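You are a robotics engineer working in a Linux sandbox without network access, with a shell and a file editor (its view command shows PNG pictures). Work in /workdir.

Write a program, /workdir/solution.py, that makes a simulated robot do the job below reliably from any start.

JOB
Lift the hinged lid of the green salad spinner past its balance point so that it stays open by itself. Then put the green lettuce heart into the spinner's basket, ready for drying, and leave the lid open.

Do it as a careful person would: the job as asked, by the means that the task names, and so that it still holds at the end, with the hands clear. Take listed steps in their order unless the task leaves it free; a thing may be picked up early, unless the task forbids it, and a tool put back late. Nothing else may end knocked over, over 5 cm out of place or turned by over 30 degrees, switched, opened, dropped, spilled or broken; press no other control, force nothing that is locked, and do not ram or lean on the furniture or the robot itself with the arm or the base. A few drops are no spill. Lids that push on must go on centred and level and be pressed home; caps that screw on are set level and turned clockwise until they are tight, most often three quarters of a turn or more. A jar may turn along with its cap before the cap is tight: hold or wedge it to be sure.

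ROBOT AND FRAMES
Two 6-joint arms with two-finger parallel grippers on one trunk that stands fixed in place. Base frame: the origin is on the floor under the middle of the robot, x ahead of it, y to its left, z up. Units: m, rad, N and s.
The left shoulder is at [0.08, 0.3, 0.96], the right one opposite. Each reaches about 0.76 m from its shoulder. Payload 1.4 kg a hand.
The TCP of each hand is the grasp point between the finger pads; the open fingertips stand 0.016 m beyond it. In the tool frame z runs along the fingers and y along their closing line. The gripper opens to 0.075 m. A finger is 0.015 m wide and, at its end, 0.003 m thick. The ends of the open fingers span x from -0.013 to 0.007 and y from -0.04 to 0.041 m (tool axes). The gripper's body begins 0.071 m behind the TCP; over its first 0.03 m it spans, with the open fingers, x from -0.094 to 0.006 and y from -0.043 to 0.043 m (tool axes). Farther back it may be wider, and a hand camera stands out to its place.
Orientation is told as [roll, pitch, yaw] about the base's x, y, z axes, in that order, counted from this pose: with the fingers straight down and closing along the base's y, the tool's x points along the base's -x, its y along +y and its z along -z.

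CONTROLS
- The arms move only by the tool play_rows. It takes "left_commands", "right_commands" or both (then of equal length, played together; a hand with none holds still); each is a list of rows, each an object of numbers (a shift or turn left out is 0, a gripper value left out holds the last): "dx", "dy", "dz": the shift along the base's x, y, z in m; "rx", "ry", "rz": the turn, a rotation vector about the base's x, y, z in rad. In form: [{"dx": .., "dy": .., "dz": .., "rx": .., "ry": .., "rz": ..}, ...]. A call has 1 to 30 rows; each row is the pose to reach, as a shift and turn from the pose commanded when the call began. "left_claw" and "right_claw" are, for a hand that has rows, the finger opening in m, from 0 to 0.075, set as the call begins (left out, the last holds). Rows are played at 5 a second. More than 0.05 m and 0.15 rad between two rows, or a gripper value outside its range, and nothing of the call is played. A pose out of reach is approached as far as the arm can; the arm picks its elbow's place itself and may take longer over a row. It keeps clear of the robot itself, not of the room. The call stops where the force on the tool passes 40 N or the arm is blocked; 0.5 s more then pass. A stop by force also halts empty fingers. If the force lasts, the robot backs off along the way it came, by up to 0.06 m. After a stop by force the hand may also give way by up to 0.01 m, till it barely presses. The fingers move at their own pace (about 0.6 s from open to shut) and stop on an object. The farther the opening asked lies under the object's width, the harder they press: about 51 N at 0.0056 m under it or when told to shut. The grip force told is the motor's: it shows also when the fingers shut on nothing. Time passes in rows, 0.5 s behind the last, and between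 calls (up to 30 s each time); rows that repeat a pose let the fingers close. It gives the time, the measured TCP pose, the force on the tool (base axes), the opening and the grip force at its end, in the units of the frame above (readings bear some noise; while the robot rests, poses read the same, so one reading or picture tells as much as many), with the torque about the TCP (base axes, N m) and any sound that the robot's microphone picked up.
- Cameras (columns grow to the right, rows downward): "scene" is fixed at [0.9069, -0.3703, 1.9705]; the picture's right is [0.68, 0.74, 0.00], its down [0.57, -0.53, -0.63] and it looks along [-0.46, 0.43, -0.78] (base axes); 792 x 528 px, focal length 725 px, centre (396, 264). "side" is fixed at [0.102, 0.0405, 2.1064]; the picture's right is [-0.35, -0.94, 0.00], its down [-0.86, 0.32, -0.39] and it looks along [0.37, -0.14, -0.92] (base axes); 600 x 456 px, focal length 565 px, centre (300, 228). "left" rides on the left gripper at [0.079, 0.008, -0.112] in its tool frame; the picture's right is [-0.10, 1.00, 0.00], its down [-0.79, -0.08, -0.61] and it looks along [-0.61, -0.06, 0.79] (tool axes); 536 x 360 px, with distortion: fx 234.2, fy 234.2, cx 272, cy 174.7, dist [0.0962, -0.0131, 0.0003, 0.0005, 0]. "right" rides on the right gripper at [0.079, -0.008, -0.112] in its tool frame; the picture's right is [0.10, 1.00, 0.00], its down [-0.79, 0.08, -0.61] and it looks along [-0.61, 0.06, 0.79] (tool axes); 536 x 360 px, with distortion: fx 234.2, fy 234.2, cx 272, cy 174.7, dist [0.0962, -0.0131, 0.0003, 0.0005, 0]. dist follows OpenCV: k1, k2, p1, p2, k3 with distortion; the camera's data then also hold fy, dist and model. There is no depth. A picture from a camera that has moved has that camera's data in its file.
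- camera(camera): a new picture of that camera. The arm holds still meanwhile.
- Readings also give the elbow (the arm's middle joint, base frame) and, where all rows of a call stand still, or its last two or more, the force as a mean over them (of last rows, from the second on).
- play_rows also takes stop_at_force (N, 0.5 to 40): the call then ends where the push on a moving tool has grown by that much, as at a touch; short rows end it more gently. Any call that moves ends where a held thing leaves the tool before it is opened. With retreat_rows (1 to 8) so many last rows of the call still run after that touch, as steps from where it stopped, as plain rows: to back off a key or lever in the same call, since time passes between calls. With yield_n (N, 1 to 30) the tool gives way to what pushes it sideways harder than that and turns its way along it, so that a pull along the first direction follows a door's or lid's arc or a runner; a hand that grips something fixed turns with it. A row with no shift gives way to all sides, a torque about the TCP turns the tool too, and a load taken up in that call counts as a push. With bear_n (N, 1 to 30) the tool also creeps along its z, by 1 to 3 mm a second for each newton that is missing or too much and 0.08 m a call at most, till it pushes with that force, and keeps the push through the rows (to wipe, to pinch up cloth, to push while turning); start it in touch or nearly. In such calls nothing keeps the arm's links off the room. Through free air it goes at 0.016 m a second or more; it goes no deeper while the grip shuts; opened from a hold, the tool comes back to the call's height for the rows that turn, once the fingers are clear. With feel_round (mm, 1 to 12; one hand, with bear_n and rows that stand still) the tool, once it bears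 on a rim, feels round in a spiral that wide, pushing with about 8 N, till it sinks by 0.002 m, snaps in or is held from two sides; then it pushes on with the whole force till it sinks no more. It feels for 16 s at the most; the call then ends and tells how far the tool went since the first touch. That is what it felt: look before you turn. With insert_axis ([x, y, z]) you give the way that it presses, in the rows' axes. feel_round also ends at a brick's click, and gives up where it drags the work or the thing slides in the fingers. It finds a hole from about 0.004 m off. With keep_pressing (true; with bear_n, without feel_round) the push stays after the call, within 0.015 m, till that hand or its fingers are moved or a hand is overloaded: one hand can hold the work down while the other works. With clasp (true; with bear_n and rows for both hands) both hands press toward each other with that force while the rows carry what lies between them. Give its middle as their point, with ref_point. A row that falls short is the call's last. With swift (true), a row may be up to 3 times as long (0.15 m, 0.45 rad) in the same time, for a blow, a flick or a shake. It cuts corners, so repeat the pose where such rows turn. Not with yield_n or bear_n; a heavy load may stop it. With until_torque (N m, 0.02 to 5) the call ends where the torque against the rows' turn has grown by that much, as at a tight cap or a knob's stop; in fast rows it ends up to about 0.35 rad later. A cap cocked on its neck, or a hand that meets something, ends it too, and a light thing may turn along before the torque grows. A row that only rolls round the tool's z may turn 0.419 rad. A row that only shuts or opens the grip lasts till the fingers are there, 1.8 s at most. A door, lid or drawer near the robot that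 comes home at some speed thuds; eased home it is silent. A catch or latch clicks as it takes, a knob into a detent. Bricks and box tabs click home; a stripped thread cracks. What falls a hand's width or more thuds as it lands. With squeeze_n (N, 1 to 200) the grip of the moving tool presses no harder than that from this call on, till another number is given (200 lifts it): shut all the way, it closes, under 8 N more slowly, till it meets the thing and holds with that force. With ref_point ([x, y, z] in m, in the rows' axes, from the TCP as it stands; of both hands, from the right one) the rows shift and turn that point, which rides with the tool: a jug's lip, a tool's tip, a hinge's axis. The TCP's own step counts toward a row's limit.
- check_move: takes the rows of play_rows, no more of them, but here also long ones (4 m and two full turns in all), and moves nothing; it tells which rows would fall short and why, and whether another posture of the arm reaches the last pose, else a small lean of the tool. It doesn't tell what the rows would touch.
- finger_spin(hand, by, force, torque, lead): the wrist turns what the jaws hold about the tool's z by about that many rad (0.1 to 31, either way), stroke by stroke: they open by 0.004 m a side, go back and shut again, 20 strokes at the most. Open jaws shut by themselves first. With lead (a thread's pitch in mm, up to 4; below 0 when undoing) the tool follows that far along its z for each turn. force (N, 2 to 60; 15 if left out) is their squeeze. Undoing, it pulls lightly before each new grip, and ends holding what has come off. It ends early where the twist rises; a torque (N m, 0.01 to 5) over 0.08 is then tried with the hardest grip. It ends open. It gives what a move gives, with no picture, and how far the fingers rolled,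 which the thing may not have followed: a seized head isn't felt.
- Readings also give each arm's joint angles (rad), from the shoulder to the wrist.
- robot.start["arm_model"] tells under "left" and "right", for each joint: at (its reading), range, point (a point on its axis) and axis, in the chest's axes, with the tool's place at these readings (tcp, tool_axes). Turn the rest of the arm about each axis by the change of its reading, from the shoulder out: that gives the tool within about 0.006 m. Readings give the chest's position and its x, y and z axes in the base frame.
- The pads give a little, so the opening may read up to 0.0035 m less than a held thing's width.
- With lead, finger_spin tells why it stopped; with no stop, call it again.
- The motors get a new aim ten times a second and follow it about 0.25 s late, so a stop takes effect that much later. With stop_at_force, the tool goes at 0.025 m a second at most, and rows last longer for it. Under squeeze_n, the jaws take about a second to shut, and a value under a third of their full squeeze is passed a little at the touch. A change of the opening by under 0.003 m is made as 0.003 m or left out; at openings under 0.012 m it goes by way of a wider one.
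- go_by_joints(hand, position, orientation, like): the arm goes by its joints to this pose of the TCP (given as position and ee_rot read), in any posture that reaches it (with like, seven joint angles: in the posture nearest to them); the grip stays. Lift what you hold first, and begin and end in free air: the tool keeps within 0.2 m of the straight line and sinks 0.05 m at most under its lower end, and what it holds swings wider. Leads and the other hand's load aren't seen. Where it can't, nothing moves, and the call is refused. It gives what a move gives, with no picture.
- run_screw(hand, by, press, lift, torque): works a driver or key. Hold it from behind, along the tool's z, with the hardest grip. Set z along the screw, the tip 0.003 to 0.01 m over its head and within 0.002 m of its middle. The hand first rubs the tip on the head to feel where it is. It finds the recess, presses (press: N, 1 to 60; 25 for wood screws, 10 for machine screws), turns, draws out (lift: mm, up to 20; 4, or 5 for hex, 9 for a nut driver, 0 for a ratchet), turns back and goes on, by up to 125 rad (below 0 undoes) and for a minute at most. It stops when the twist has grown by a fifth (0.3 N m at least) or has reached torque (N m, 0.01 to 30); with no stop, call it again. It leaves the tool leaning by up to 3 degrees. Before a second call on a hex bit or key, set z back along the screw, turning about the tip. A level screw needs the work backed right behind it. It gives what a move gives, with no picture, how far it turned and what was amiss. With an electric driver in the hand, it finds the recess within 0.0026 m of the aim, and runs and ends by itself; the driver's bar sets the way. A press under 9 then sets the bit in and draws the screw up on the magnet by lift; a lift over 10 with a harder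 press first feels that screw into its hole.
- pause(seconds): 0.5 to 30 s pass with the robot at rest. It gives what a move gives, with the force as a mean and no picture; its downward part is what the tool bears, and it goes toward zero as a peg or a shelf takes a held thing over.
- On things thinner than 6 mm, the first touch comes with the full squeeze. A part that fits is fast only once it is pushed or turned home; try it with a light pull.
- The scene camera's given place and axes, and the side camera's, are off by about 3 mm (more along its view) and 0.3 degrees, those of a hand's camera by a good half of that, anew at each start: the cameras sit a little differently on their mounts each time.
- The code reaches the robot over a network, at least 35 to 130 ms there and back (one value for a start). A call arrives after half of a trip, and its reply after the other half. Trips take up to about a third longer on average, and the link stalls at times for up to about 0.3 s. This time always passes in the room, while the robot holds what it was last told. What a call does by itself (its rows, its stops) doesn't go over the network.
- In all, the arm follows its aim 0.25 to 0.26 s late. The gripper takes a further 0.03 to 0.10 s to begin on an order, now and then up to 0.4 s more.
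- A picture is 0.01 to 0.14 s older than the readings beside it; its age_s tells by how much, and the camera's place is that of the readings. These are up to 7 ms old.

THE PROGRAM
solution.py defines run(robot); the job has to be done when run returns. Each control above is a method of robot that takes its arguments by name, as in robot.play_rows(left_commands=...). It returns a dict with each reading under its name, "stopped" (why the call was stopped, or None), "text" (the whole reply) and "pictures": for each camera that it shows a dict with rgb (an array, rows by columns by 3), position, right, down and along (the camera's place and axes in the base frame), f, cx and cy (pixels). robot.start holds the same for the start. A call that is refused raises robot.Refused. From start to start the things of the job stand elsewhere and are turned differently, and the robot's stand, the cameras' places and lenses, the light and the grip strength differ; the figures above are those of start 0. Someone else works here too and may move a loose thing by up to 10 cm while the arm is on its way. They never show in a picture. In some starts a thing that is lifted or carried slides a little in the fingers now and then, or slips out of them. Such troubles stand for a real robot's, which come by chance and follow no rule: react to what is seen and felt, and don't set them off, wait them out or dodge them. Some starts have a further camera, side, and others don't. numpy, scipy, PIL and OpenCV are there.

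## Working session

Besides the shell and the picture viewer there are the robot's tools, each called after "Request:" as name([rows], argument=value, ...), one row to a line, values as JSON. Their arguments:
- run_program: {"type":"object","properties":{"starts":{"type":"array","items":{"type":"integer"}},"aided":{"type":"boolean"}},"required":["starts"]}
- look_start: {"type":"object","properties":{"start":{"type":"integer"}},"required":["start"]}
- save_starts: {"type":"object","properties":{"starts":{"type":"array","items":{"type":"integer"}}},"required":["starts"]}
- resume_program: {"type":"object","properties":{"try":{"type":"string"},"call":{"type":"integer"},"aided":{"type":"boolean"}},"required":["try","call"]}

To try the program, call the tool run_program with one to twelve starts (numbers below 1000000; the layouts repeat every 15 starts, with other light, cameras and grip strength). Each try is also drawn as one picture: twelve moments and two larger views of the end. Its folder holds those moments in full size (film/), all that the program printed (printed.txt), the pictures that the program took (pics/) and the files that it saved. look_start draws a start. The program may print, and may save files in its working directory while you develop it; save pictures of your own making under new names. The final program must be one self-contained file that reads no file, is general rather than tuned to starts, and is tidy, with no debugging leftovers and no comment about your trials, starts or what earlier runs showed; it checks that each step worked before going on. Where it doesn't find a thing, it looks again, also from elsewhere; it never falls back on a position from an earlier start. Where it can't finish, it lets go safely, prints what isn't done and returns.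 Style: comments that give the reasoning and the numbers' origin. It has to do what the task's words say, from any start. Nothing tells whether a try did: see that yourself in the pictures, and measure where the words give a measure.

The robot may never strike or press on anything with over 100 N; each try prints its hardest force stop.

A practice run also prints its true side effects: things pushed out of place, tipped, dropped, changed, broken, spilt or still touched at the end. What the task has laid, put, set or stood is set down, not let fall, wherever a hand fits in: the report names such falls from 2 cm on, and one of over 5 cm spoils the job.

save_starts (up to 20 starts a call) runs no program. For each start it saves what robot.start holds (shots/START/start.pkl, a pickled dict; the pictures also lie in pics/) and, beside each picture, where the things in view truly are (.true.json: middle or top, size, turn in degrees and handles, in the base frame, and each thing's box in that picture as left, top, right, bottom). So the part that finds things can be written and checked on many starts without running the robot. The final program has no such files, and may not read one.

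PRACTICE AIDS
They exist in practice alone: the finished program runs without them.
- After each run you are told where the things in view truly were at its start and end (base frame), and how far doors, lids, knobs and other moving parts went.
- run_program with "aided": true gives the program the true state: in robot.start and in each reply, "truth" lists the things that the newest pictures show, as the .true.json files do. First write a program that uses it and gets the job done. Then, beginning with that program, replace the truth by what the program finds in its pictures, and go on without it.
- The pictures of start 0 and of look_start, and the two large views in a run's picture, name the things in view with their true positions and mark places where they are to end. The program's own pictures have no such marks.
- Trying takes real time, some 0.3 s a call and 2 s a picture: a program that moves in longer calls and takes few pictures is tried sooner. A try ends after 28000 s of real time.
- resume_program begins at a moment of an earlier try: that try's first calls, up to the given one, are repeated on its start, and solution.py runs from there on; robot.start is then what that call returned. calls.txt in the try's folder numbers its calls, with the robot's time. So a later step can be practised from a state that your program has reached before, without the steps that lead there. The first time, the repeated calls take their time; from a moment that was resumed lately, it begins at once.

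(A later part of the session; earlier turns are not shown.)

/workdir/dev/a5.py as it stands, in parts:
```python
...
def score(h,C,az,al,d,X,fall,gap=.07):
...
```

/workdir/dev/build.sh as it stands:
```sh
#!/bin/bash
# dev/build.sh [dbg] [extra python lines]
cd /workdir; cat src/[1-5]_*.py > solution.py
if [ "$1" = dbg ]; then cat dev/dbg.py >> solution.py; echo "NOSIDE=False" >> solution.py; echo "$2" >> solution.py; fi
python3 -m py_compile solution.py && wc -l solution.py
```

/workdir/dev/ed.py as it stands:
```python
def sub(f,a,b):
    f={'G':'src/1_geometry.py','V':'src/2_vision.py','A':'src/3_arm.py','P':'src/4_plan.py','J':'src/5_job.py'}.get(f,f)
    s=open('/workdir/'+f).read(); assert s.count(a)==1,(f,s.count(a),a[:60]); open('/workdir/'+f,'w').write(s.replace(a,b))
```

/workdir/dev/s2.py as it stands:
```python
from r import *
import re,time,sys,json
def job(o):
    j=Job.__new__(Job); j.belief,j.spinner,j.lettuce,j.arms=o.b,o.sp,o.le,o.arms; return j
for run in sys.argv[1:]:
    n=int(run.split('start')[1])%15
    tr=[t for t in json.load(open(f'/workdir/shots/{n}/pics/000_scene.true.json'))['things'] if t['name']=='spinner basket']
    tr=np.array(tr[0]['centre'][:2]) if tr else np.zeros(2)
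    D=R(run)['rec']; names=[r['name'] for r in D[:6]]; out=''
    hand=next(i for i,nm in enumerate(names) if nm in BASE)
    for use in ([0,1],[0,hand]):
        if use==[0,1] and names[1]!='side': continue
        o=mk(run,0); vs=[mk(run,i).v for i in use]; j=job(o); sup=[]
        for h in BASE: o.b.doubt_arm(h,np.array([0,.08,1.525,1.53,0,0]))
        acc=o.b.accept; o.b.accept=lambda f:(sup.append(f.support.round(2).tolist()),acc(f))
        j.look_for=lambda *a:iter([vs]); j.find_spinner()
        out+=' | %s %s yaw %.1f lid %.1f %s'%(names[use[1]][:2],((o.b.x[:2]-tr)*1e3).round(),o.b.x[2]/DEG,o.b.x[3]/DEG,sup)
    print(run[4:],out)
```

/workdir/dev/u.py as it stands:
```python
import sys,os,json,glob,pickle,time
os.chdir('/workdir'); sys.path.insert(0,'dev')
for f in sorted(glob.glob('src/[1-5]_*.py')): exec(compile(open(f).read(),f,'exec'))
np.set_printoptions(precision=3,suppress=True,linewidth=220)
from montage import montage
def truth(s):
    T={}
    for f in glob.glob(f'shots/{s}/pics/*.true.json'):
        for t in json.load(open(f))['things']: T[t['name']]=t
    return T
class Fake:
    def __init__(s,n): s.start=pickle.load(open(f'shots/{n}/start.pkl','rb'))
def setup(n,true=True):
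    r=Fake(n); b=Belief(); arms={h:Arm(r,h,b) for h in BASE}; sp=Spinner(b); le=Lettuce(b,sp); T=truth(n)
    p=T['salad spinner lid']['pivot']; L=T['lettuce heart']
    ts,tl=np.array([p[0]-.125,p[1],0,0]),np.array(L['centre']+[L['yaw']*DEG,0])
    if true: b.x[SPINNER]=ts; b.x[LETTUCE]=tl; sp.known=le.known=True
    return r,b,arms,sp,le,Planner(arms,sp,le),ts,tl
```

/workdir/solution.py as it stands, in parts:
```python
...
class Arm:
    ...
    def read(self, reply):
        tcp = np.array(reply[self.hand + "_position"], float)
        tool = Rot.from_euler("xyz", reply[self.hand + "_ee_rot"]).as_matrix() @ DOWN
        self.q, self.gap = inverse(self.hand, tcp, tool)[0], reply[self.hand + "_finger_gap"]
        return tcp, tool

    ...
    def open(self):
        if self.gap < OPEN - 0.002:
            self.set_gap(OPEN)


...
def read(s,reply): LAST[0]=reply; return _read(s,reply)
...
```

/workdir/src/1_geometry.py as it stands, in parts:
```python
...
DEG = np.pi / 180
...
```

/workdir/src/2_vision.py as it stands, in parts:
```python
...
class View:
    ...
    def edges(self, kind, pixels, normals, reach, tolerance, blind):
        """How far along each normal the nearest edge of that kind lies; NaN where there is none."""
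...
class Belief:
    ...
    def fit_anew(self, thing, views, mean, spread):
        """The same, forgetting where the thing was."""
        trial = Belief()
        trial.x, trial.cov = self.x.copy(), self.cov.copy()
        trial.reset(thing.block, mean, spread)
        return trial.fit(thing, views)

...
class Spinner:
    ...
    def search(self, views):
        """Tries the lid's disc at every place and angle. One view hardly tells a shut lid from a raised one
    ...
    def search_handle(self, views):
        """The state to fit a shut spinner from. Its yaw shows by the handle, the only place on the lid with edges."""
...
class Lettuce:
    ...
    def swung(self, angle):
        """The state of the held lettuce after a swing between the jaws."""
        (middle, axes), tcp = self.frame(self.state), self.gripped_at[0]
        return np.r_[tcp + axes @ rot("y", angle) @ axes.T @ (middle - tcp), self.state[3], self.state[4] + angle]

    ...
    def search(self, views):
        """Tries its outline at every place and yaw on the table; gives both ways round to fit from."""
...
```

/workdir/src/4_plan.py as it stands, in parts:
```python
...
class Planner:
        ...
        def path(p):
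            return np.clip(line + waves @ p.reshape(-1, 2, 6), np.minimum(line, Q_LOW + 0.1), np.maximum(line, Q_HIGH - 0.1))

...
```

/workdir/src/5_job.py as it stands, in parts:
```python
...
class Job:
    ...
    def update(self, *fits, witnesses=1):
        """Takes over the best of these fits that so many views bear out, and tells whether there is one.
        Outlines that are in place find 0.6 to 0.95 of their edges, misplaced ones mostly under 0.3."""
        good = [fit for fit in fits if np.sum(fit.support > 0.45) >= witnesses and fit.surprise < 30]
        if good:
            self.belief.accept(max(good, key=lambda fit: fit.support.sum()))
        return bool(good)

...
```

```bash
cd /workdir; cat > /tmp/e4.py <<'E'
import sys,re; sys.path.insert(0,'dev')
from ed import sub
sub('V','''        """The state to fit a shut spinner from. Its yaw shows by the handle, the only place on the lid with edges."""''',
'''        """States to fit a shut spinner from: with the yaw it has, and with that of the most edges on the
        lid, which are the handle's."""''')
sub('V','''        return guesses[score.argmax()], (0.006, 0.006, 4 * DEG, 0.3 * DEG)
''','''        return [(mean, (0.006, 0.006, 4 * DEG, 0.3 * DEG)) for mean in (self.state * (1, 1, 1, 0), guesses[score.argmax()])]
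''')
sub('J','''    def seek(self, thing, views, witnesses=1):
        """Searches these views for the thing, wherever it may be now."""
        fits = [self.belief.fit_anew(thing, views, *start) for start in thing.search(views)]
        return self.update(*fits, witnesses=witnesses)
''','''    def refit(self, thing, views, starts, witnesses=1):
        """Fits the thing from each of these starting states, forgetting where it was."""
        return self.update(*(self.belief.fit_anew(thing, views, *start) for start in starts), witnesses=witnesses)

    def seek(self, thing, views, witnesses=1):
        """Searches these views for the thing, wherever it may be now."""
        return self.refit(thing, views, thing.search(views), witnesses)
''')
sub('J','''            self.update(self.belief.fit_anew(self.spinner, views, *self.spinner.search_handle(views)))
''','''            self.refit(self.spinner, views, self.spinner.search_handle(views))
''')
sub('J','''        if not self.update(self.belief.fit_anew(self.lettuce, views, self.lettuce.state, spread)):
            self.update(*(self.belief.fit_anew(self.lettuce, views, self.lettuce.swung(angle), 2 * spread)
                          for angle in np.arange(-70, 71, 35) * DEG))''','''        if not self.refit(self.lettuce, views, [(self.lettuce.state, spread)]):
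            swings = np.arange(-70, 71, 35) * DEG
            self.refit(self.lettuce, views, [(self.lettuce.swung(angle), 2 * spread) for angle in swings])''')
E
python3 /tmp/e4.py; cd dev; sed -i "s/if use==\[0,1\] and names\[1\]!='side': continue/if use==[0,1] and names[1]!='side' and hand!=1: continue/" s2.py; L=$(cd ../runs; ls -d 012* 013* 014* 017*); python3 s2.py $(echo "$L" | head -16) > /tmp/a.txt & python3 s2.py $(echo "$L" | tail -n +17) > /tmp/b.txt; wait; cat /tmp/a.txt /tmp/b.txt | sed 's/\[\[[^|]*\]\]//g'; sed -n 40,70p dry.py
```

```text
start0  | si [-2. -1.] yaw -0.2 lid 0.1  | ri [2. 1.] yaw 0.5 lid 0.1 
start1  | si [-2. -6.] yaw 0.6 lid -0.1  | ri [ 1. -4.] yaw -0.3 lid -0.1 
start11  | si [ 553. -100.] yaw -0.4 lid -0.0  | le [556. -98.] yaw -0.4 lid -0.0 
start12  | si [-3.  1.] yaw 0.2 lid -0.1  | le [-2. -1.] yaw -0.6 lid -0.1 
start4  | si [-2.  0.] yaw -0.2 lid 0.0  | le [-2. -2.] yaw -2.0 lid -0.0 
start6  | si [-1. -1.] yaw -0.1 lid 0.0  | ri [ 7. -0.] yaw -0.8 lid -0.1 
start22  | si [ 2. -1.] yaw 0.2 lid 0.1  | ri [ 4. -4.] yaw -0.6 lid 0.1 
start23  | si [ 4. -4.] yaw 0.4 lid 0.0  | ri [ 1. -1.] yaw 1.2 lid 0.1 
start24  | si [ 1. -2.] yaw 0.0 lid -0.0  | ri [ 2. -2.] yaw 0.3 lid -0.0 
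start25  | si [-0.  1.] yaw -0.2 lid 0.0  | ri [ 1. -1.] yaw -0.4 lid 0.0 
start28  | si [-1. -5.] yaw -0.6 lid 0.0  | ri [ 0. -2.] yaw -0.9 lid 0.0 
start29  | si [ 3. -3.] yaw 0.3 lid 0.0  | ri [ 6. -5.] yaw -0.0 lid -0.0 
start32  | si [-1.  1.] yaw 0.1 lid 0.2  | le [5. 2.] yaw 0.5 lid 0.0 
start35  | si [-1. -0.] yaw 0.2 lid 0.0  | ri [-0. -3.] yaw 0.6 lid 0.0 
start36  | si [-5. -1.] yaw 0.2 lid 0.0  | ri [-1.  1.] yaw 0.3 lid -0.1 
start37  | si [-1.  0.] yaw -0.1 lid -0.0  | ri [ 3. -3.] yaw -1.0 lid 0.0 
start42  | si [-3.  0.] yaw -0.0 lid -0.0  | le [-2.  0.] yaw -1.0 lid -0.0 
start44  | si [ 2. -1.] yaw 0.4 lid 0.1  | ri [6. 2.] yaw 0.3 lid 0.1 
start48  | si [ 0. -2.] yaw 0.3 lid 0.0  | ri [-2. -3.] yaw 0.3 lid 0.1 
start49  | si [-1. -4.] yaw -0.7 lid -0.1  | ri [ 3. -4.] yaw 0.5 lid -0.1 
start50  | si [-6.  2.] yaw -0.7 lid 0.1  | ri [-2.  0.] yaw 0.5 lid 0.0 
start51  | si [-1. -0.] yaw 0.3 lid 0.0  | ri [ 3. -3.] yaw -0.9 lid 0.0 
start52  | si [-3. -4.] yaw -0.0 lid -0.0  | le [-0. -0.] yaw -0.4 lid -0.1 
start53  | si [-2. -1.] yaw 0.0 lid -0.0  | ri [-2. -4.] yaw 1.7 lid -0.0 
start54  | si [-3. -3.] yaw 0.1 lid -0.0  | ri [ 1. -3.] yaw 0.2 lid -0.0 
start56  | si [553. -98.] yaw 0.1 lid -0.0  | le [555. -99.] yaw -0.1 lid -0.1 
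start60  | le [ 3. -3.] yaw -0.5 lid 0.0  | le [ 3. -3.] yaw -0.5 lid 0.0 
start62  | ri [ 4. -2.] yaw 0.5 lid 0.0  | ri [ 4. -2.] yaw 0.5 lid 0.0 
start64  | ri [1. 0.] yaw 0.1 lid -0.0  | ri [1. 0.] yaw 0.1 lid -0.0 
start67  | ri [ 2. -3.] yaw -1.3 lid 0.0  | ri [ 2. -3.] yaw -1.3 lid 0.0 
start72  | le [ 1. -1.] yaw -1.2 lid -0.0  | le [ 1. -1.] yaw -1.2 lid -0.0 
start73  | ri [2. 3.] yaw -0.0 lid 0.1  | ri [2. 3.] yaw -0.0 lid 0.1 
        return True
    def find_spinner(s): s.spinner.known=True
    def see_in_hand(s,arm,views): m,a=s.lettuce.in_tool(s.belief.x); return m,a[:,0]
    def lay_on_table(s,plan,there): Job.lay_on_table(s,plan,there); s.tl=there; s.notes.append('turn %s %.1f'%(plan.arm.hand[0],plan.cost))
    def let_go_of_lettuce(s,arm):
        s.lettuce_done=sys._getframe(1).f_code.co_name=='lay_in_basket'; Job.let_go_of_lettuce(s,arm)
    def look_into_basket(s):
        middle=vector(*s.spinner.state[:2],FLOOR+2*LYING); s.look_at(s.nearest_arm(middle),middle,steep=60*DEG); s.lettuce_in=getattr(s,'lettuce_done',False)
def go(tag,j):
    t=time.process_time()
    try: j.do(); j.leave(); res='ok'
    except Setback as e: res='!! %s'%e
    print(tag,res,'; '.join(j.notes),'| %.0fs cpu %.0fs worst %.0f %s'%(j.robot.rows*.2,time.process_time()-t,j.worst[0]*1e3,j.worst[1]),flush=True)
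if __name__=='__main__':
    for n in eval(sys.argv[1]): go(n,Dry(n))
```

```bash
cd /workdir; dev/build.sh dbg; python3 dev/dry.py '[0,6,12]' 2>&1 | tail -5
```

```text
1615 solution.py
  played = self.play(way[:30])  # a call takes no more rows
src/3_arm.py:133: UserWarning: Gimbal lock detected. Setting third angle to zero since it is not possible to uniquely determine all angles.
  self.play([self.q] * 10, claw=0.0, squeeze_n=force)
6 ok lift l 7.8 push 0.6; pick r 3.1 | 102s cpu 15s worst -8 let_go_of_handle rest min 14 ends 22 486
12 ok lift r 0.3 push 0.9; pick l 16.2; turn l 7.8; pick r 1.5 | 126s cpu 22s worst -2 push_lid_over rest min 22 ends 23 513
```

Request:
run_program(starts=[105,106,107,108,109,110,111,112,113,114,115,117])

```text
start 105: the program ran to its end; ended at 163 s after 92 calls; force stops 0; side effects: none; picture: runs/018_start105/film.png
truly, at the start (base frame, m): salad spinner lid middle [0.545, 0.05, 1.072], turned to -0.0 degrees (shut 0.0, open 100.0); lettuce heart middle [0.53, 0.252, 0.931], turned -172.0 degrees; felt waxing pad middle [0.374, 0.42, 0.925], turned 97.0 degrees; market tray middle [0.5, -0.45, 0.93], turned 90.0 degrees; spinner basket middle [0.55, 0.05, 0.986], turned to 0.0 degrees (shut 0.0, open 360.0); salad spinner middle [0.55, 0.035, 0.983], turned -90.0 degrees; comfrey packet middle [0.58, 0.57, 0.909], turned 86.0 degrees; salad spinner crank middle [0.55, -0.145, 0.977], turned to 0.0 degrees (shut 0.0, open 360.0)
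truly, at the end (base frame, m): salad spinner lid middle [0.689, 0.05, 1.2], turned to 97.9 degrees (shut 0.0, open 100.0); lettuce heart middle [0.578, 0.067, 0.985], turned -61.0 degrees; spinner basket top [0.546, 0.052, 0.954], turned -91.0 degrees; felt waxing pad middle [0.374, 0.42, 0.925], turned 97.0 degrees; market tray middle [0.5, -0.45, 0.93], turned 90.0 degrees; salad spinner crank middle [0.544, -0.143, 0.977], turned to -0.1 degrees (shut 0.0, open 360.0)
truly, parts that move: salad spinner lid turns from 0 (shut) to 100 (open) degrees: -0 at the start, -0 to 97.9 on the way, 97.9 at the end; spinner basket turns from 0 (shut) to 360 (open) degrees: 0 at the start, 0 to 0 on the way, -0 at the end; salad spinner crank turns from 0 (shut) to 360 (open) degrees: 0 at the start, -0.1 to 0 on the way, -0.1 at the end; bottle capper lever turns from 0 (shut) to 53 (open) degrees: -0 at the start, -0 to -0 on the way, -0 at the end; spinner basket turns from 0 (shut) to 360 (open) degrees: -0 at the start, -0 to -0 on the way, -0 at the end; spinner basket turns from 0 (shut) to 360 (open) degrees: 0 at the start, -0.6 to 0 on the way, -0.6 at the end; soap press lever turns from 0 (shut) to 53 (open) degrees: -0 at the start, -0 to -0 on the way, -0 at the end
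The lid stands open.
The lettuce lies in the basket.

start 106: the program ran to its end; ended at 163 s after 98 calls; force stops 0; side effects: none; picture: runs/018_start106/film.png
truly, at the start (base frame, m): salad spinner lid middle [0.545, 0.0, 1.072], turned to -0.0 degrees (shut 0.0, open 100.0); lettuce heart middle [0.614, 0.231, 0.931], turned -159.0 degrees; market tray middle [0.5, -0.5, 0.93], turned 90.0 degrees; felt waxing pad middle [0.576, 0.37, 0.925], turned 97.0 degrees; comfrey packet middle [0.58, 0.52, 0.909], turned 86.0 degrees; spinner basket middle [0.55, 0.0, 0.986], turned to 0.0 degrees (shut 0.0, open 360.0); salad spinner middle [0.55, -0.015, 0.983], turned -90.0 degrees; salad spinner crank middle [0.55, -0.195, 0.977], turned to 0.0 degrees (shut 0.0, open 360.0)
truly, at the end (base frame, m): salad spinner lid middle [0.689, 0.0, 1.2], turned to 97.9 degrees (shut 0.0, open 100.0); lettuce heart middle [0.579, 0.005, 0.985], turned -85.0 degrees; spinner basket top [0.546, 0.002, 0.954], turned -90.0 degrees; market tray middle [0.5, -0.5, 0.93], turned 90.0 degrees; felt waxing pad middle [0.576, 0.37, 0.925], turned 97.0 degrees; salad spinner crank middle [0.543, -0.193, 0.977], turned to 0.1 degrees (shut 0.0, open 360.0); comfrey packet middle [0.58, 0.52, 0.909], turned 86.0 degrees
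truly, parts that move: salad spinner lid turns from 0 (shut) to 100 (open) degrees: -0 at the start, -0 to 97.9 on the way, 97.9 at the end; spinner basket turns from 0 (shut) to 360 (open) degrees: 0 at the start, 0 to 0 on the way, 0 at the end; salad spinner crank turns from 0 (shut) to 360 (open) degrees: 0 at the start, 0 to 0.1 on the way, 0.1 at the end; bottle capper lever turns from 0 (shut) to 53 (open) degrees: -0 at the start, -0 to -0 on the way, -0 at the end; spinner basket turns from 0 (shut) to 360 (open) degrees: 0 at the start, 0 to 0 on the way, 0 at the end; spinner basket turns from 0 (shut) to 360 (open) degrees: 0 at the start, 0 to 0.5 on the way, 0.5 at the end; soap press lever turns from 0 (shut) to 53 (open) degrees: -0 at the start, -0 to -0 on the way, -0 at the end
The lid stands open.
The lettuce lies in the basket.

start 107: the program ran to its end; ended at 184 s after 104 calls; force stops 0; side effects: none; picture: runs/018_start107/film.png
truly, at the start (base frame, m): salad spinner lid middle [0.545, 0.0, 1.072], turned to -0.0 degrees (shut 0.0, open 100.0); lettuce heart middle [0.618, 0.183, 0.931], turned 171.0 degrees; felt waxing pad middle [0.564, 0.37, 0.925], turned 97.0 degrees; market tray middle [0.5, -0.5, 0.93], turned 90.0 degrees; comfrey packet middle [0.58, 0.52, 0.909], turned 86.0 degrees; spinner basket middle [0.55, 0.0, 0.986], turned to 0.0 degrees (shut 0.0, open 360.0); salad spinner middle [0.55, -0.015, 0.983], turned -90.0 degrees; salad spinner crank middle [0.55, -0.195, 0.977], turned to 0.0 degrees (shut 0.0, open 360.0)
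truly, at the end (base frame, m): salad spinner lid middle [0.688, 0.0, 1.2], turned to 97.1 degrees (shut 0.0, open 100.0); lettuce heart middle [0.582, -0.007, 0.986], turned -96.0 degrees; spinner basket top [0.546, 0.001, 0.954], turned -93.0 degrees; market tray middle [0.5, -0.5, 0.93], turned 90.0 degrees; felt waxing pad middle [0.564, 0.37, 0.925], turned 97.0 degrees; salad spinner crank middle [0.546, -0.194, 0.977], turned to -0.6 degrees (shut 0.0, open 360.0); comfrey packet middle [0.58, 0.52, 0.909], turned 86.0 degrees
truly, parts that move: salad spinner lid turns from 0 (shut) to 100 (open) degrees: -0 at the start, -0 to 97.1 on the way, 97.1 at the end; spinner basket turns from 0 (shut) to 360 (open) degrees: 0 at the start, 0 to 0 on the way, 0 at the end; salad spinner crank turns from 0 (shut) to 360 (open) degrees: 0 at the start, -0.6 to 0 on the way, -0.6 at the end; bottle capper lever turns from 0 (shut) to 53 (open) degrees: -0 at the start, -0 to -0 on the way, -0 at the end; spinner basket turns from 0 (shut) to 360 (open) degrees: 0 at the start, -2.5 to 0 on the way, -2.5 at the end; soap press lever turns from 0 (shut) to 53 (open) degrees: -0 at the start, -0 to -0 on the way, -0 at the end
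The lid stands open.
The lettuce lies in the basket.

start 108: the program ran to its end; ended at 121 s after 83 calls; force stops 0; side effects: none; picture: runs/018_start108/film.png
truly, at the start (base frame, m): salad spinner lid middle [0.545, 0.0, 1.072], turned to -0.0 degrees (shut 0.0, open 100.0); lettuce heart middle [0.463, 0.287, 0.931], turned 23.0 degrees; felt waxing pad middle [0.46, 0.515, 0.925], turned 97.0 degrees; market tray middle [0.5, -0.5, 0.93], turned 90.0 degrees; comfrey packet middle [0.58, 0.52, 0.909], turned 86.0 degrees; spinner basket middle [0.55, 0.0, 0.986], turned to 0.0 degrees (shut 0.0, open 360.0); salad spinner middle [0.55, -0.015, 0.983], turned -90.0 degrees; salad spinner crank middle [0.55, -0.195, 0.977], turned to 0.0 degrees (shut 0.0, open 360.0)
truly, at the end (base frame, m): salad spinner lid middle [0.69, 0.001, 1.199], turned to 99.7 degrees (shut 0.0, open 100.0); lettuce heart middle [0.575, 0.018, 0.985], turned -60.0 degrees; spinner basket top [0.543, 0.002, 0.954], turned -91.0 degrees; felt waxing pad middle [0.46, 0.515, 0.925], turned 97.0 degrees; market tray middle [0.5, -0.5, 0.93], turned 90.0 degrees; salad spinner crank middle [0.541, -0.193, 0.977], turned to -0.1 degrees (shut 0.0, open 360.0); comfrey packet middle [0.58, 0.52, 0.909], turned 86.0 degrees
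truly, parts that move: salad spinner lid turns from 0 (shut) to 100 (open) degrees: -0 at the start, -0 to 99.7 on the way, 99.7 at the end; spinner basket turns from 0 (shut) to 360 (open) degrees: 0 at the start, 0 to 0 on the way, -0 at the end; salad spinner crank turns from 0 (shut) to 360 (open) degrees: 0 at the start, -0.1 to 0 on the way, -0.1 at the end; bottle capper lever turns from 0 (shut) to 53 (open) degrees: -0 at the start, -0 to -0 on the way, -0 at the end; spinner basket turns from 0 (shut) to 360 (open) degrees: -0 at the start, -0 to -0 on the way, -0 at the end; spinner basket turns from 0 (shut) to 360 (open) degrees: 0 at the start, -0.6 to 0 on the way, -0.6 at the end; soap press lever turns from 0 (shut) to 53 (open) degrees: -0 at the start, -0 to -0 on the way, -0 at the end
The lid stands open.
The lettuce lies in the basket.

start 109: the program ran to its end; ended at 124 s after 80 calls; force stops 0; side effects: none; picture: runs/018_start109/film.png
truly, at the start (base frame, m): salad spinner lid middle [0.545, 0.0, 1.072], turned to -0.0 degrees (shut 0.0, open 100.0); lettuce heart middle [0.694, 0.227, 0.931], turned -44.0 degrees; felt waxing pad middle [0.545, 0.37, 0.925], turned 97.0 degrees; market tray middle [0.5, -0.5, 0.93], turned 90.0 degrees; comfrey packet middle [0.58, 0.52, 0.909], turned 86.0 degrees; spinner basket middle [0.55, 0.0, 0.986], turned to 0.0 degrees (shut 0.0, open 360.0); salad spinner middle [0.55, -0.015, 0.983], turned -90.0 degrees; salad spinner crank middle [0.55, -0.195, 0.977], turned to 0.0 degrees (shut 0.0, open 360.0)
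truly, at the end (base frame, m): salad spinner lid middle [0.686, 0.0, 1.2], turned to 95.9 degrees (shut 0.0, open 100.0); lettuce heart middle [0.582, 0.001, 0.985], turned -88.0 degrees; spinner basket top [0.547, -0.001, 0.954], turned -90.0 degrees; market tray middle [0.5, -0.5, 0.93], turned 90.0 degrees; felt waxing pad middle [0.545, 0.37, 0.925], turned 97.0 degrees; salad spinner crank middle [0.548, -0.196, 0.977], turned to -0.1 degrees (shut 0.0, open 360.0); comfrey packet middle [0.58, 0.52, 0.909], turned 86.0 degrees
truly, parts that move: salad spinner lid turns from 0 (shut) to 100 (open) degrees: -0 at the start, -0 to 96 on the way, 95.9 at the end; spinner basket turns from 0 (shut) to 360 (open) degrees: 0 at the start, 0 to 0 on the way, -0 at the end; salad spinner crank turns from 0 (shut) to 360 (open) degrees: 0 at the start, -0.1 to 0 on the way, -0.1 at the end; bottle capper lever turns from 0 (shut) to 53 (open) degrees: -0 at the start, -0 to -0 on the way, -0 at the end; spinner basket turns from 0 (shut) to 360 (open) degrees: -0 at the start, -0 to -0 on the way, -0 at the end; spinner basket turns from 0 (shut) to 360 (open) degrees: 0 at the start, -0.3 to 0 on the way, -0.3 at the end; soap press lever turns from 0 (shut) to 53 (open) degrees: -0 at the start, -0 to -0 on the way, -0 at the end
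The lid stands open.
The lettuce lies in the basket.

start 110: the program ran to its end; ended at 125 s after 79 calls; force stops 0; side effects: none; picture: runs/018_start110/film.png
truly, at the start (base frame, m): salad spinner lid middle [0.545, 0.0, 1.072], turned to -0.0 degrees (shut 0.0, open 100.0); lettuce heart middle [0.636, 0.244, 0.931], turned -32.0 degrees; felt waxing pad middle [0.46, 0.401, 0.925], turned 97.0 degrees; market tray middle [0.5, -0.5, 0.93], turned 90.0 degrees; comfrey packet middle [0.58, 0.52, 0.909], turned 86.0 degrees; spinner basket middle [0.55, 0.0, 0.986], turned to 0.0 degrees (shut 0.0, open 360.0); salad spinner middle [0.55, -0.015, 0.983], turned -90.0 degrees; salad spinner crank middle [0.55, -0.195, 0.977], turned to 0.0 degrees (shut 0.0, open 360.0)
truly, at the end (base frame, m): salad spinner lid middle [0.685, 0.002, 1.2], turned to 96.4 degrees (shut 0.0, open 100.0); lettuce heart middle [0.582, 0.003, 0.991], turned -87.0 degrees; spinner basket top [0.545, 0.0, 0.954], turned -89.0 degrees; felt waxing pad middle [0.46, 0.401, 0.925], turned 97.0 degrees; market tray middle [0.5, -0.5, 0.93], turned 90.0 degrees; salad spinner crank middle [0.548, -0.195, 0.977], turned to -0.0 degrees (shut 0.0, open 360.0); comfrey packet middle [0.58, 0.52, 0.909], turned 86.0 degrees
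truly, parts that move: salad spinner lid turns from 0 (shut) to 100 (open) degrees: -0 at the start, -0 to 96.4 on the way, 96.4 at the end; spinner basket turns from 0 (shut) to 360 (open) degrees: 0 at the start, 0 to 0 on the way, -0 at the end; salad spinner crank turns from 0 (shut) to 360 (open) degrees: 0 at the start, 0 to 0 on the way, -0 at the end; bottle capper lever turns from 0 (shut) to 53 (open) degrees: -0 at the start, -0 to -0 on the way, -0 at the end; spinner basket turns from 0 (shut) to 360 (open) degrees: -0 at the start, -0 to -0 on the way, -0 at the end; soap press lever turns from 0 (shut) to 53 (open) degrees: -0 at the start, -0 to -0 on the way, -0 at the end
The lid stands open.
The lettuce lies in the basket.

start 111: the program ran to its end; ended at 134 s after 79 calls; force stops 0; side effects: none; picture: runs/018_start111/film.png
truly, at the start (base frame, m): salad spinner lid middle [0.595, -0.15, 1.072], turned to -0.0 degrees (shut 0.0, open 100.0); lettuce heart middle [0.524, 0.094, 0.931], turned 71.0 degrees; felt waxing pad middle [0.414, 0.22, 0.925], turned 97.0 degrees; salad spinner crank middle [0.6, -0.345, 0.977], turned to 0.0 degrees (shut 0.0, open 360.0); salad spinner middle [0.6, -0.165, 0.983], turned -90.0 degrees; comfrey packet middle [0.63, 0.37, 0.909], turned 86.0 degrees; spinner basket middle [0.6, -0.15, 0.986], turned to 0.0 degrees (shut 0.0, open 360.0); market tray middle [0.55, -0.65, 0.93], turned 90.0 degrees
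truly, at the end (base frame, m): salad spinner lid middle [0.743, -0.156, 1.2], turned to 97.8 degrees (shut 0.0, open 100.0); lettuce heart middle [0.626, -0.155, 0.985], turned 75.0 degrees; spinner basket top [0.6, -0.149, 0.954], turned -93.0 degrees; felt waxing pad middle [0.414, 0.22, 0.925], turned 97.0 degrees; salad spinner crank middle [0.589, -0.343, 0.977], turned to 0.1 degrees (shut 0.0, open 360.0)
truly, parts that move: salad spinner lid turns from 0 (shut) to 100 (open) degrees: -0 at the start, -0 to 97.9 on the way, 97.8 at the end; salad spinner crank turns from 0 (shut) to 360 (open) degrees: 0 at the start, 0 to 0.1 on the way, 0.1 at the end; spinner basket turns from 0 (shut) to 360 (open) degrees: 0 at the start, 0 to 0 on the way, -0 at the end; bottle capper lever turns from 0 (shut) to 53 (open) degrees: -0 at the start, -0 to -0 on the way, -0 at the end; spinner basket turns from 0 (shut) to 360 (open) degrees: -0 at the start, -0 to -0 on the way, -0 at the end; spinner basket turns from 0 (shut) to 360 (open) degrees: -0 at the start, -0 to 0.3 on the way, 0.3 at the end; soap press lever turns from 0 (shut) to 53 (open) degrees: -0 at the start, -0 to -0 on the way, -0 at the end
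The lid stands open.
The lettuce lies in the basket.

start 112: the program ran to its end; ended at 117 s after 68 calls; force stops 0; side effects: none; picture: runs/018_start112/film.png
truly, at the start (base frame, m): salad spinner lid middle [0.545, 0.0, 1.072], turned to -0.0 degrees (shut 0.0, open 100.0); lettuce heart middle [0.677, 0.218, 0.931], turned -37.0 degrees; felt waxing pad middle [0.539, 0.37, 0.925], turned 97.0 degrees; market tray middle [0.5, -0.5, 0.93], turned 90.0 degrees; comfrey packet middle [0.58, 0.52, 0.909], turned 86.0 degrees; spinner basket middle [0.55, 0.0, 0.986], turned to 0.0 degrees (shut 0.0, open 360.0); salad spinner crank middle [0.55, -0.195, 0.977], turned to 0.0 degrees (shut 0.0, open 360.0); salad spinner middle [0.55, -0.015, 0.983], turned -90.0 degrees
truly, at the end (base frame, m): salad spinner lid middle [0.686, 0.002, 1.2], turned to 96.7 degrees (shut 0.0, open 100.0); lettuce heart middle [0.581, 0.004, 0.994], turned -85.0 degrees; spinner basket top [0.545, 0.0, 0.954], turned -89.0 degrees; market tray middle [0.5, -0.5, 0.93], turned 90.0 degrees; felt waxing pad middle [0.539, 0.37, 0.925], turned 97.0 degrees; salad spinner crank middle [0.548, -0.195, 0.977], turned to -0.0 degrees (shut 0.0, open 360.0); comfrey packet middle [0.58, 0.52, 0.909], turned 86.0 degrees
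truly, parts that move: salad spinner lid turns from 0 (shut) to 100 (open) degrees: -0 at the start, -0 to 96.7 on the way, 96.7 at the end; spinner basket turns from 0 (shut) to 360 (open) degrees: 0 at the start, 0 to 0 on the way, 0 at the end; salad spinner crank turns from 0 (shut) to 360 (open) degrees: 0 at the start, 0 to 0 on the way, -0 at the end; bottle capper lever turns from 0 (shut) to 53 (open) degrees: -0 at the start, -0 to -0 on the way, -0 at the end; spinner basket turns from 0 (shut) to 360 (open) degrees: 0 at the start, -0.2 to 0 on the way, -0.2 at the end; soap press lever turns from 0 (shut) to 53 (open) degrees: -0 at the start, -0 to -0 on the way, -0 at the end
The lid stands open.
The lettuce lies in the basket.

start 113: the program ran to its end; ended at 126 s after 72 calls; force stops 0; side effects: none; picture: runs/018_start113/film.png
truly, at the start (base frame, m): salad spinner lid middle [0.545, 0.0, 1.072], turned to -0.0 degrees (shut 0.0, open 100.0); lettuce heart middle [0.665, 0.261, 0.931], turned -1.0 degrees; felt waxing pad middle [0.541, 0.37, 0.925], turned 97.0 degrees; market tray middle [0.5, -0.5, 0.93], turned 90.0 degrees; comfrey packet middle [0.58, 0.52, 0.909], turned 86.0 degrees; spinner basket middle [0.55, 0.0, 0.986], turned to 0.0 degrees (shut 0.0, open 360.0); salad spinner middle [0.55, -0.015, 0.983], turned -90.0 degrees; salad spinner crank middle [0.55, -0.195, 0.977], turned to 0.0 degrees (shut 0.0, open 360.0)
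truly, at the end (base frame, m): salad spinner lid middle [0.693, -0.006, 1.2], turned to 97.6 degrees (shut 0.0, open 100.0); lettuce heart middle [0.575, 0.01, 0.985], turned -68.0 degrees; spinner basket top [0.55, 0.001, 0.954], turned -93.0 degrees; market tray middle [0.5, -0.5, 0.93], turned 90.0 degrees; felt waxing pad middle [0.541, 0.37, 0.925], turned 97.0 degrees; salad spinner crank middle [0.54, -0.193, 0.977], turned to -0.1 degrees (shut 0.0, open 360.0); comfrey packet middle [0.58, 0.52, 0.909], turned 86.0 degrees
truly, parts that move: salad spinner lid turns from 0 (shut) to 100 (open) degrees: -0 at the start, -0 to 97.7 on the way, 97.6 at the end; spinner basket turns from 0 (shut) to 360 (open) degrees: 0 at the start, 0 to 0 on the way, -0 at the end; salad spinner crank turns from 0 (shut) to 360 (open) degrees: 0 at the start, -0.1 to 0 on the way, -0.1 at the end; bottle capper lever turns from 0 (shut) to 53 (open) degrees: -0 at the start, -0 to -0 on the way, -0 at the end; soap press lever turns from 0 (shut) to 53 (open) degrees: -0 at the start, -0 to -0 on the way, -0 at the end; spinner basket turns from 0 (shut) to 360 (open) degrees: -0 at the start, -0.6 to -0 on the way, -0.6 at the end
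The lid stands open.
The lettuce lies in the basket.

start 114: the program ran to its end; ended at 122 s after 80 calls; force stops 0; side effects: none; picture: runs/018_start114/film.png
truly, at the start (base frame, m): salad spinner lid middle [0.545, 0.0, 1.072], turned to -0.0 degrees (shut 0.0, open 100.0); lettuce heart middle [0.487, 0.287, 0.931], turned -42.0 degrees; felt waxing pad middle [0.46, 0.487, 0.925], turned 97.0 degrees; market tray middle [0.5, -0.5, 0.93], turned 90.0 degrees; comfrey packet middle [0.58, 0.52, 0.909], turned 86.0 degrees; spinner basket middle [0.55, 0.0, 0.986], turned to 0.0 degrees (shut 0.0, open 360.0); salad spinner middle [0.55, -0.015, 0.983], turned -90.0 degrees; salad spinner crank middle [0.55, -0.195, 0.977], turned to 0.0 degrees (shut 0.0, open 360.0)
truly, at the end (base frame, m): salad spinner lid middle [0.695, -0.007, 1.199], turned to 100.0 degrees (shut 0.0, open 100.0); lettuce heart middle [0.584, -0.001, 0.985], turned -95.0 degrees; spinner basket top [0.547, 0.003, 0.954], turned -95.0 degrees; felt waxing pad middle [0.46, 0.487, 0.925], turned 97.0 degrees; market tray middle [0.5, -0.5, 0.93], turned 90.0 degrees; salad spinner crank middle [0.535, -0.192, 0.977], turned to -0.3 degrees (shut 0.0, open 360.0); comfrey packet middle [0.58, 0.52, 0.909], turned 86.0 degrees
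truly, parts that move: salad spinner lid turns from 0 (shut) to 100 (open) degrees: -0 at the start, -0 to 100 on the way, 100 at the end; spinner basket turns from 0 (shut) to 360 (open) degrees: 0 at the start, 0 to 0 on the way, 0 at the end; salad spinner crank turns from 0 (shut) to 360 (open) degrees: 0 at the start, -0.3 to 0 on the way, -0.3 at the end; bottle capper lever turns from 0 (shut) to 53 (open) degrees: -0 at the start, -0 to -0 on the way, -0 at the end; soap press lever turns from 0 (shut) to 53 (open) degrees: -0 at the start, -0 to -0 on the way, -0 at the end; spinner basket turns from 0 (shut) to 360 (open) degrees: 0 at the start, 0 to 0 on the way, 0 at the end; spinner basket turns from 0 (shut) to 360 (open) degrees: 0 at the start, -1.1 to 0 on the way, -1.1 at the end
The lid stands open.
The lettuce lies in the basket.

start 115: the program ran to its end; ended at 177 s after 98 calls; force stops 0; side effects: none; picture: runs/018_start115/film.png
truly, at the start (base frame, m): salad spinner lid middle [0.545, -0.05, 1.072], turned to -0.0 degrees (shut 0.0, open 100.0); lettuce heart middle [0.529, 0.239, 0.931], turned -163.0 degrees; felt waxing pad middle [0.355, 0.32, 0.925], turned 97.0 degrees; market tray middle [0.5, -0.55, 0.93], turned 90.0 degrees; comfrey packet middle [0.58, 0.47, 0.909], turned 86.0 degrees; salad spinner crank middle [0.55, -0.245, 0.977], turned to 0.0 degrees (shut 0.0, open 360.0); spinner basket middle [0.55, -0.05, 0.986], turned to 0.0 degrees (shut 0.0, open 360.0)
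truly, at the end (base frame, m): salad spinner lid middle [0.689, -0.052, 1.2], turned to 96.2 degrees (shut 0.0, open 100.0); lettuce heart middle [0.583, -0.049, 0.985], turned 91.0 degrees; spinner basket top [0.549, -0.049, 0.954], turned -90.0 degrees; felt waxing pad middle [0.355, 0.32, 0.925], turned 97.0 degrees; salad spinner crank middle [0.545, -0.244, 0.977], turned to 0.3 degrees (shut 0.0, open 360.0); market tray middle [0.5, -0.55, 0.93], turned 90.0 degrees; comfrey packet middle [0.58, 0.47, 0.909], turned 86.0 degrees
truly, parts that move: salad spinner lid turns from 0 (shut) to 100 (open) degrees: -0 at the start, -0 to 96.2 on the way, 96.2 at the end; salad spinner crank turns from 0 (shut) to 360 (open) degrees: 0 at the start, 0 to 0.3 on the way, 0.3 at the end; spinner basket turns from 0 (shut) to 360 (open) degrees: 0 at the start, 0 to 0 on the way, 0 at the end; bottle capper lever turns from 0 (shut) to 53 (open) degrees: -0 at the start, -0 to -0 on the way, -0 at the end; soap press lever turns from 0 (shut) to 53 (open) degrees: -0 at the start, -0 to -0 on the way, -0 at the end; spinner basket turns from 0 (shut) to 360 (open) degrees: 0 at the start, 0 to 0 on the way, 0 at the end; spinner basket turns from 0 (shut) to 360 (open) degrees: 0 at the start, 0 to 1.3 on the way, 1.3 at the end
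The lid stands open.
The lettuce lies in the basket.

start 117: the program ran to its end; ended at 173 s after 97 calls; force stops 0; side effects: none; picture: runs/018_start117/film.png
truly, at the start (base frame, m): salad spinner lid middle [0.545, -0.1, 1.072], turned to -0.0 degrees (shut 0.0, open 100.0); lettuce heart middle [0.677, 0.113, 0.931], turned 124.0 degrees; felt waxing pad middle [0.499, 0.27, 0.925], turned 97.0 degrees; market tray middle [0.5, -0.6, 0.93], turned 90.0 degrees; comfrey packet middle [0.58, 0.42, 0.909], turned 86.0 degrees; salad spinner crank middle [0.55, -0.295, 0.977], turned to 0.0 degrees (shut 0.0, open 360.0); spinner basket middle [0.55, -0.1, 0.986], turned to 0.0 degrees (shut 0.0, open 360.0)
truly, at the end (base frame, m): salad spinner lid middle [0.69, -0.104, 1.2], turned to 97.2 degrees (shut 0.0, open 100.0); lettuce heart middle [0.567, -0.123, 0.985], turned 39.0 degrees; felt waxing pad middle [0.499, 0.27, 0.925], turned 97.0 degrees; salad spinner crank middle [0.543, -0.294, 0.977], turned to 0.0 degrees (shut 0.0, open 360.0); comfrey packet middle [0.58, 0.42, 0.909], turned 86.0 degrees; market tray middle [0.5, -0.6, 0.93], turned 90.0 degrees
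truly, parts that move: salad spinner lid turns from 0 (shut) to 100 (open) degrees: -0 at the start, -0 to 97.2 on the way, 97.2 at the end; salad spinner crank turns from 0 (shut) to 360 (open) degrees: 0 at the start, 0 to 0 on the way, 0 at the end; spinner basket turns from 0 (shut) to 360 (open) degrees: 0 at the start, 0 to 0 on the way, 0 at the end; bottle capper lever turns from 0 (shut) to 53 (open) degrees: -0 at the start, -0 to -0 on the way, -0 at the end; soap press lever turns from 0 (shut) to 53 (open) degrees: -0 at the start, -0 to -0 on the way, -0 at the end; spinner basket turns from 0 (shut) to 360 (open) degrees: 0 at the start, 0 to 0 on the way, 0 at the end; spinner basket turns from 0 (shut) to 360 (open) degrees: 0 at the start, 0 to 0 on the way, 0 at the end
The lid stands open.
The lettuce lies in the basket.
```

```bash
cd /workdir; python3 dev/sum.py 018
```

```text
== 018_start105 pick l 6.2; turn l 2.3; pick l 1.5; held[-10 2 13 ] 37 r 14 l 8 s 12; held[-11 3 12 ] 37 r 14 l 8 s 12; held[-10 4 13 ] 35 r 13 l 7 s 11; share left 1.02
   low ['11:sal reach_und 0.53/0', '12:sal reach_und 0.51/0'] big ['pick@88.4 16'] gaps 0.0619 0.0624
== 018_start106 pick l 7.2; turn l 3.0; pick l 2.3; held[-13 2 13 ] 33 r 12 l 7 s 10; held[-11 4 16 ] 36 r 12 l 7 s 11; held[-12 4 17 ] 38 r 13 l 7 s 10; share left 0.98
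   low [] big ['pick@93.3 20'] gaps 0.0631 0.0624 0.062 0.0598 0.0594
== 018_start107 pick l 7.8; turn l 3.3; pick l 2.8; held[-10 0 9 ] 29 r 12 l 5 s 11; held[-12 -1 10 ] 29 r 12 l 6 s 9; held[-14 -1 12 ] 28 r 13 l 6 s 8; share right 0.86
   low ['5:sal find_spin 0.09/4', '9:sal survey_li 0.53/2', '10:sal take_hand 0.42/2', '12:sal take_hand 0.51/1', '13:sal reach_und 0.32/0', '15:sal reach_und 0.36/1', '26:let lay_on_ta 0.38/4', '27:let lay_on_ta 0.41/3', '28:let lay_on_ta 0.32/1', '29:let lay_on_ta 0.52/3', '30:let lay_on_ta 0.23/1', '31:let lay_on_ta 0.27/4'] big ['pick@98.3 16', 'lay_on_ta@104.0 18', 'pick@140.8 14'] gaps 0.0634 0.0616
== 018_start108 pick l 2.4; held[-13 -2 15 ] 41 r 14 l 8 s 11; held[-12 -2 16 ] 42 r 15 l 8 s 12; held[-13 -3 16 ] 41 r 14 l 8 s 9; share left 1.02
   low ['3:sal find_spin 0.08/2', '5:sal find_spin 0.09/2', '13:sal reach_und 0.33/0', '15:sal reach_und 0.35/0', '30:let lay_in_ba 0.49/0', '31:sal lay_in_ba 0.45/3'] big [] gaps 0.063
== 018_start109 pick l 2.8; held[-13 1 11 ] 41 r 14 l 8 s 13; held[-13 2 12 ] 41 r 14 l 8 s 13; held[-13 2 12 ] 41 r 14 l 8 s 13; share left 0.90
   low ['11:sal reach_und 0.38/2', '13:sal reach_und 0.32/1', '28:let lay_in_ba 0.14/0', '29:let lay_in_ba 0.32/1', '30:let lay_in_ba 0.21/0', '31:let lay_in_ba 0.11/0', '32:let lay_in_ba 0.30/0', '33:let lay_in_ba 0.22/1', '34:sal lay_in_ba 0.50/1'] big ['pick@93.6 29', 'lay_in_ba@99.8 15'] gaps 0.0623
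== 018_start110 pick l 2.8; held[-10 1 14 ] 41 r 14 l 7 s 12; held[-9 2 14 ] 39 r 13 l 7 s 11; held[-8 2 15 ] 40 r 13 l 7 s 11; share right 0.98
   low ['11:sal reach_und 0.34/0', '13:sal reach_und 0.35/0'] big [] gaps 0.0629 0.063 0.0629
== 018_start111 pick r 1.8; held[-12 -0 13 ] 38 r 14 l 8 s 12; held[-11 -0 13 ] 37 r 15 l 8 s 12; held[-11 0 13 ] 36 r 14 l 8 s 11; share right 1.00
   low ['11:sal reach_und 0.42/0', '13:sal reach_und 0.40/0'] big ['raise_lid@37.3 39', 'let_go_of@51.5 18', 'pick@104.6 26', 'lay_in_ba@114.6 16'] gaps 0.0629
== 018_start112 pick l 2.9; held[-13 1 9 ] 42 r 14 l 8 s 14; held[-12 1 10 ] 41 r 14 l 8 s 14; held[-13 0 12 ] 41 r 14 l 8 s 13; share left 0.89
   low ['25:let lay_in_ba 0.51/1', '26:sal lay_in_ba 0.52/3'] big ['pick@89.5 20', 'lay_in_ba@95.4 15'] gaps 0.0639 0.0619
== 018_start113 pick l 2.9; held[-5 -1 16 ] 48 r 14 l 7 s 14; held[-5 -0 17 ] 49 r 14 l 8 s 14; held[-4 -0 17 ] 49 r 14 l 8 s 14; share right 0.88
   low ['26:sal lay_in_ba 0.47/1'] big ['pick@90.4 14'] gaps 0.0631 0.0611
== 018_start114 pick l 2.7; held[-6 0 11 ] 41 r 12 l 5 s 14; held[-6 1 11 ] 40 r 11 l 6 s 13; held[-6 2 12 ] 41 r 11 l 6 s 13; share left 0.90
   low ['11:sal reach_und 0.33/2', '13:sal reach_und 0.35/0', '29:sal lay_in_ba 0.49/1'] big ['pick@89.9 17'] gaps 0.063 0.0624 0.062 0.0624 0.062
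== 018_start115 pick l 15.3; turn l 2.9; pick r 2.3; held[-11 0 11 ] 39 r 14 l 8 s 12; held[-11 1 11 ] 40 r 15 l 8 s 12; held[-10 -1 12 ] 38 r 13 l 7 s 12; share right 0.93
   low ['11:sal reach_und 0.32/0', '13:sal reach_und 0.34/0'] big ['lay_in_ba@155.6 15'] gaps 0.0611 0.0624
== 018_start117 pick l 19.0; turn l 8.1; pick r 1.6; held[-11 -0 15 ] 42 r 14 l 8 s 11; held[-11 -0 16 ] 43 r 14 l 8 s 10; held[-12 0 16 ] 45 r 15 l 9 s 11; share right 0.97
   low ['35:sal lay_in_ba 0.43/2'] big ['let_go_of@48.4 18', 'pick@96.7 32', 'lay_on_ta@101.6 18', 'lay_in_ba@151.4 15'] gaps 0.0641 0.0614
```

View /workdir/runs/018_start112/film.png

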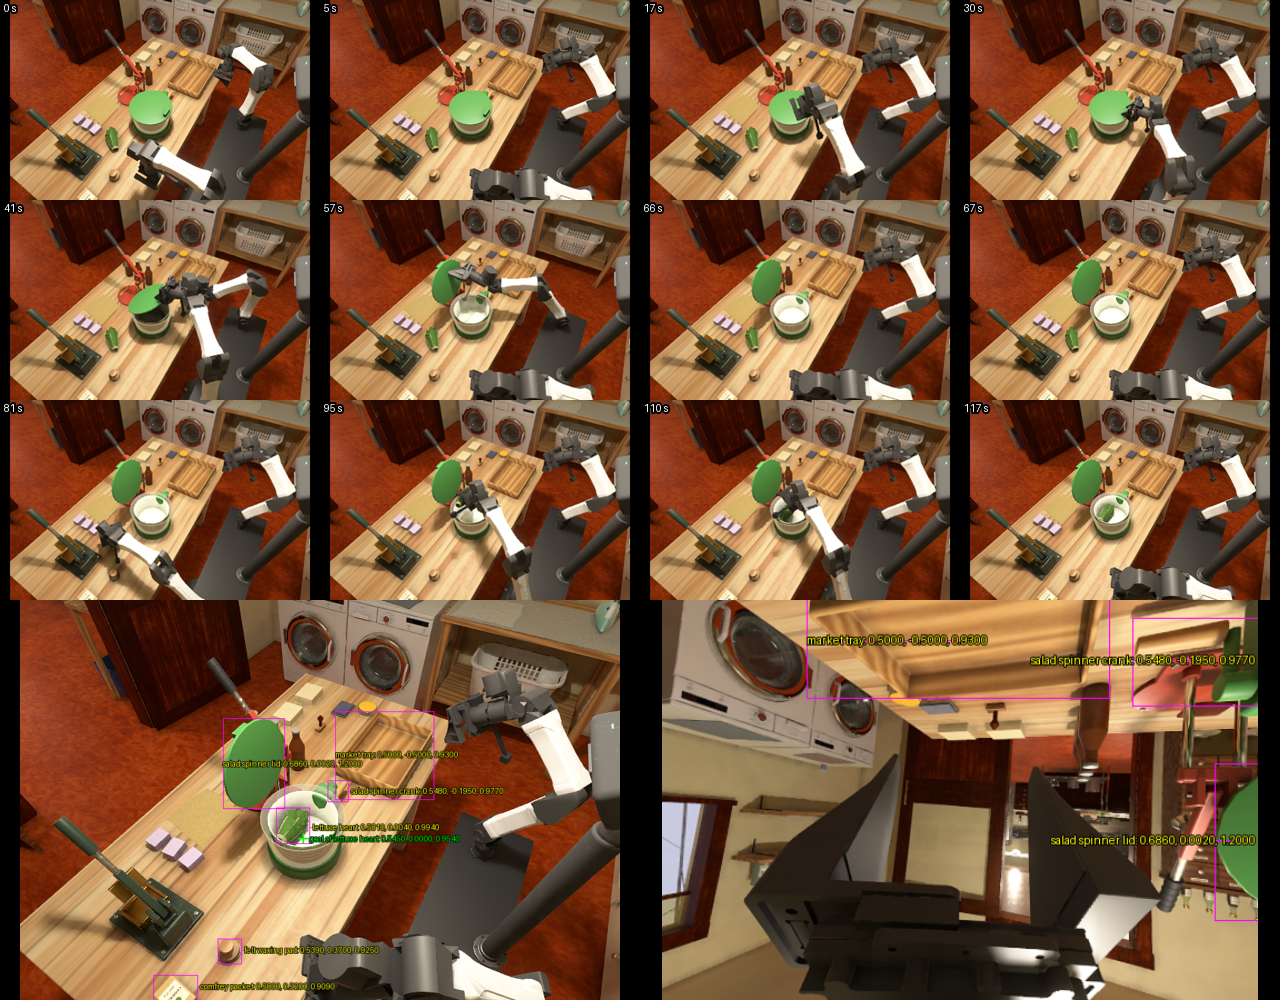

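```bash
cd /workdir; dev/build.sh; python3 -m pyflakes solution.py 2>&1 | head; awk 'length>120{print FILENAME": "FNR": "length}' src/*.py; python3 - <<'E'
import ast,re,collections
s=open('solution.py').read(); t=ast.parse(s)
names=collections.Counter(re.findall(r'[A-Za-z_]\w*',re.sub(r'""".*?"""|#[^\n]*','',s,flags=re.S)))
print('once:',[n for n,c in names.items() if c==1 and (n.isupper() or any(isinstance(x,(ast.FunctionDef,ast.ClassDef)) and x.name==n for x in ast.walk(t)))])
for f in ast.walk(t):
    if isinstance(f,ast.FunctionDef):
        used={x.id for x in ast.walk(f) if isinstance(x,ast.Name) and isinstance(x.ctx,ast.Load)}
        st={x.id for x in ast.walk(f) if isinstance(x,ast.Name) and isinstance(x.ctx,ast.Store)}|{a.arg for a in f.args.args}
        u=st-used-{'self','_'}
        if u: print(f.name,u)
attrs=collections.Counter((x.attr,type(x.ctx).__name__) for x in ast.walk(t) if isinstance(x,ast.Attribute))
print([a for (a,k) in attrs if k=='Store' and (a,'Load') not in attrs])
E
grep -n -i "start\b\|trial\|tried\|run\b\|runs\b\|practice\|earlier\|debug" solution.py | cut -c1-170
```

```text
1522 solution.py
python3.13: No module named pyflakes
src/2_vision.py: 311: 126
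src/2_vision.py: 331: 124
src/2_vision.py: 389: 122
src/2_vision.py: 413: 129
src/4_plan.py: 117: 125
src/4_plan.py: 328: 122
once: ['INTER_LINEAR', 'BFGS', 'run']
corners {'view'}
contours {'x'}
[]
69:# Links and joint ranges are those of robot.start["arm_model"]. The joints as used here: turn,
136:# Parts of the list that body() gives, which runs from the fingertips to the shoulder.
167:# The lettuce's x runs from its stem to its leafy end. The profile (x, radius) is that of its green
449:        trial = Belief()
450:        trial.x, trial.cov = self.x.copy(), self.cov.copy()
451:        trial.reset(thing.block, mean, spread)
452:        return trial.fit(thing, views)
644:        tcp, tool = self.read(robot.start)
645:        place, axes = camera_pose(robot.start["pictures"][hand])
791:def refine(cost, start):
797:    return optimize.minimize(with_slope, start, jac=True, method="BFGS", options={"maxiter": 40}).x
1018:        """The hand fits with its camera to the left, to the right or below: each is tried for itself."""
1059:                + lack(height[..., :BEHIND_FINGERS.start], TABLE + 0.01, 0.004) + lack(to_spinner, 0.02, 0.006)
1134:        self.fixed = [name for name in ("scene", "side") if name in robot.start["pictures"]]
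1204:        return self.update(*(self.belief.fit_anew(thing, views, *start) for start in starts), witnesses=witnesses)
1511:def run(robot):
```

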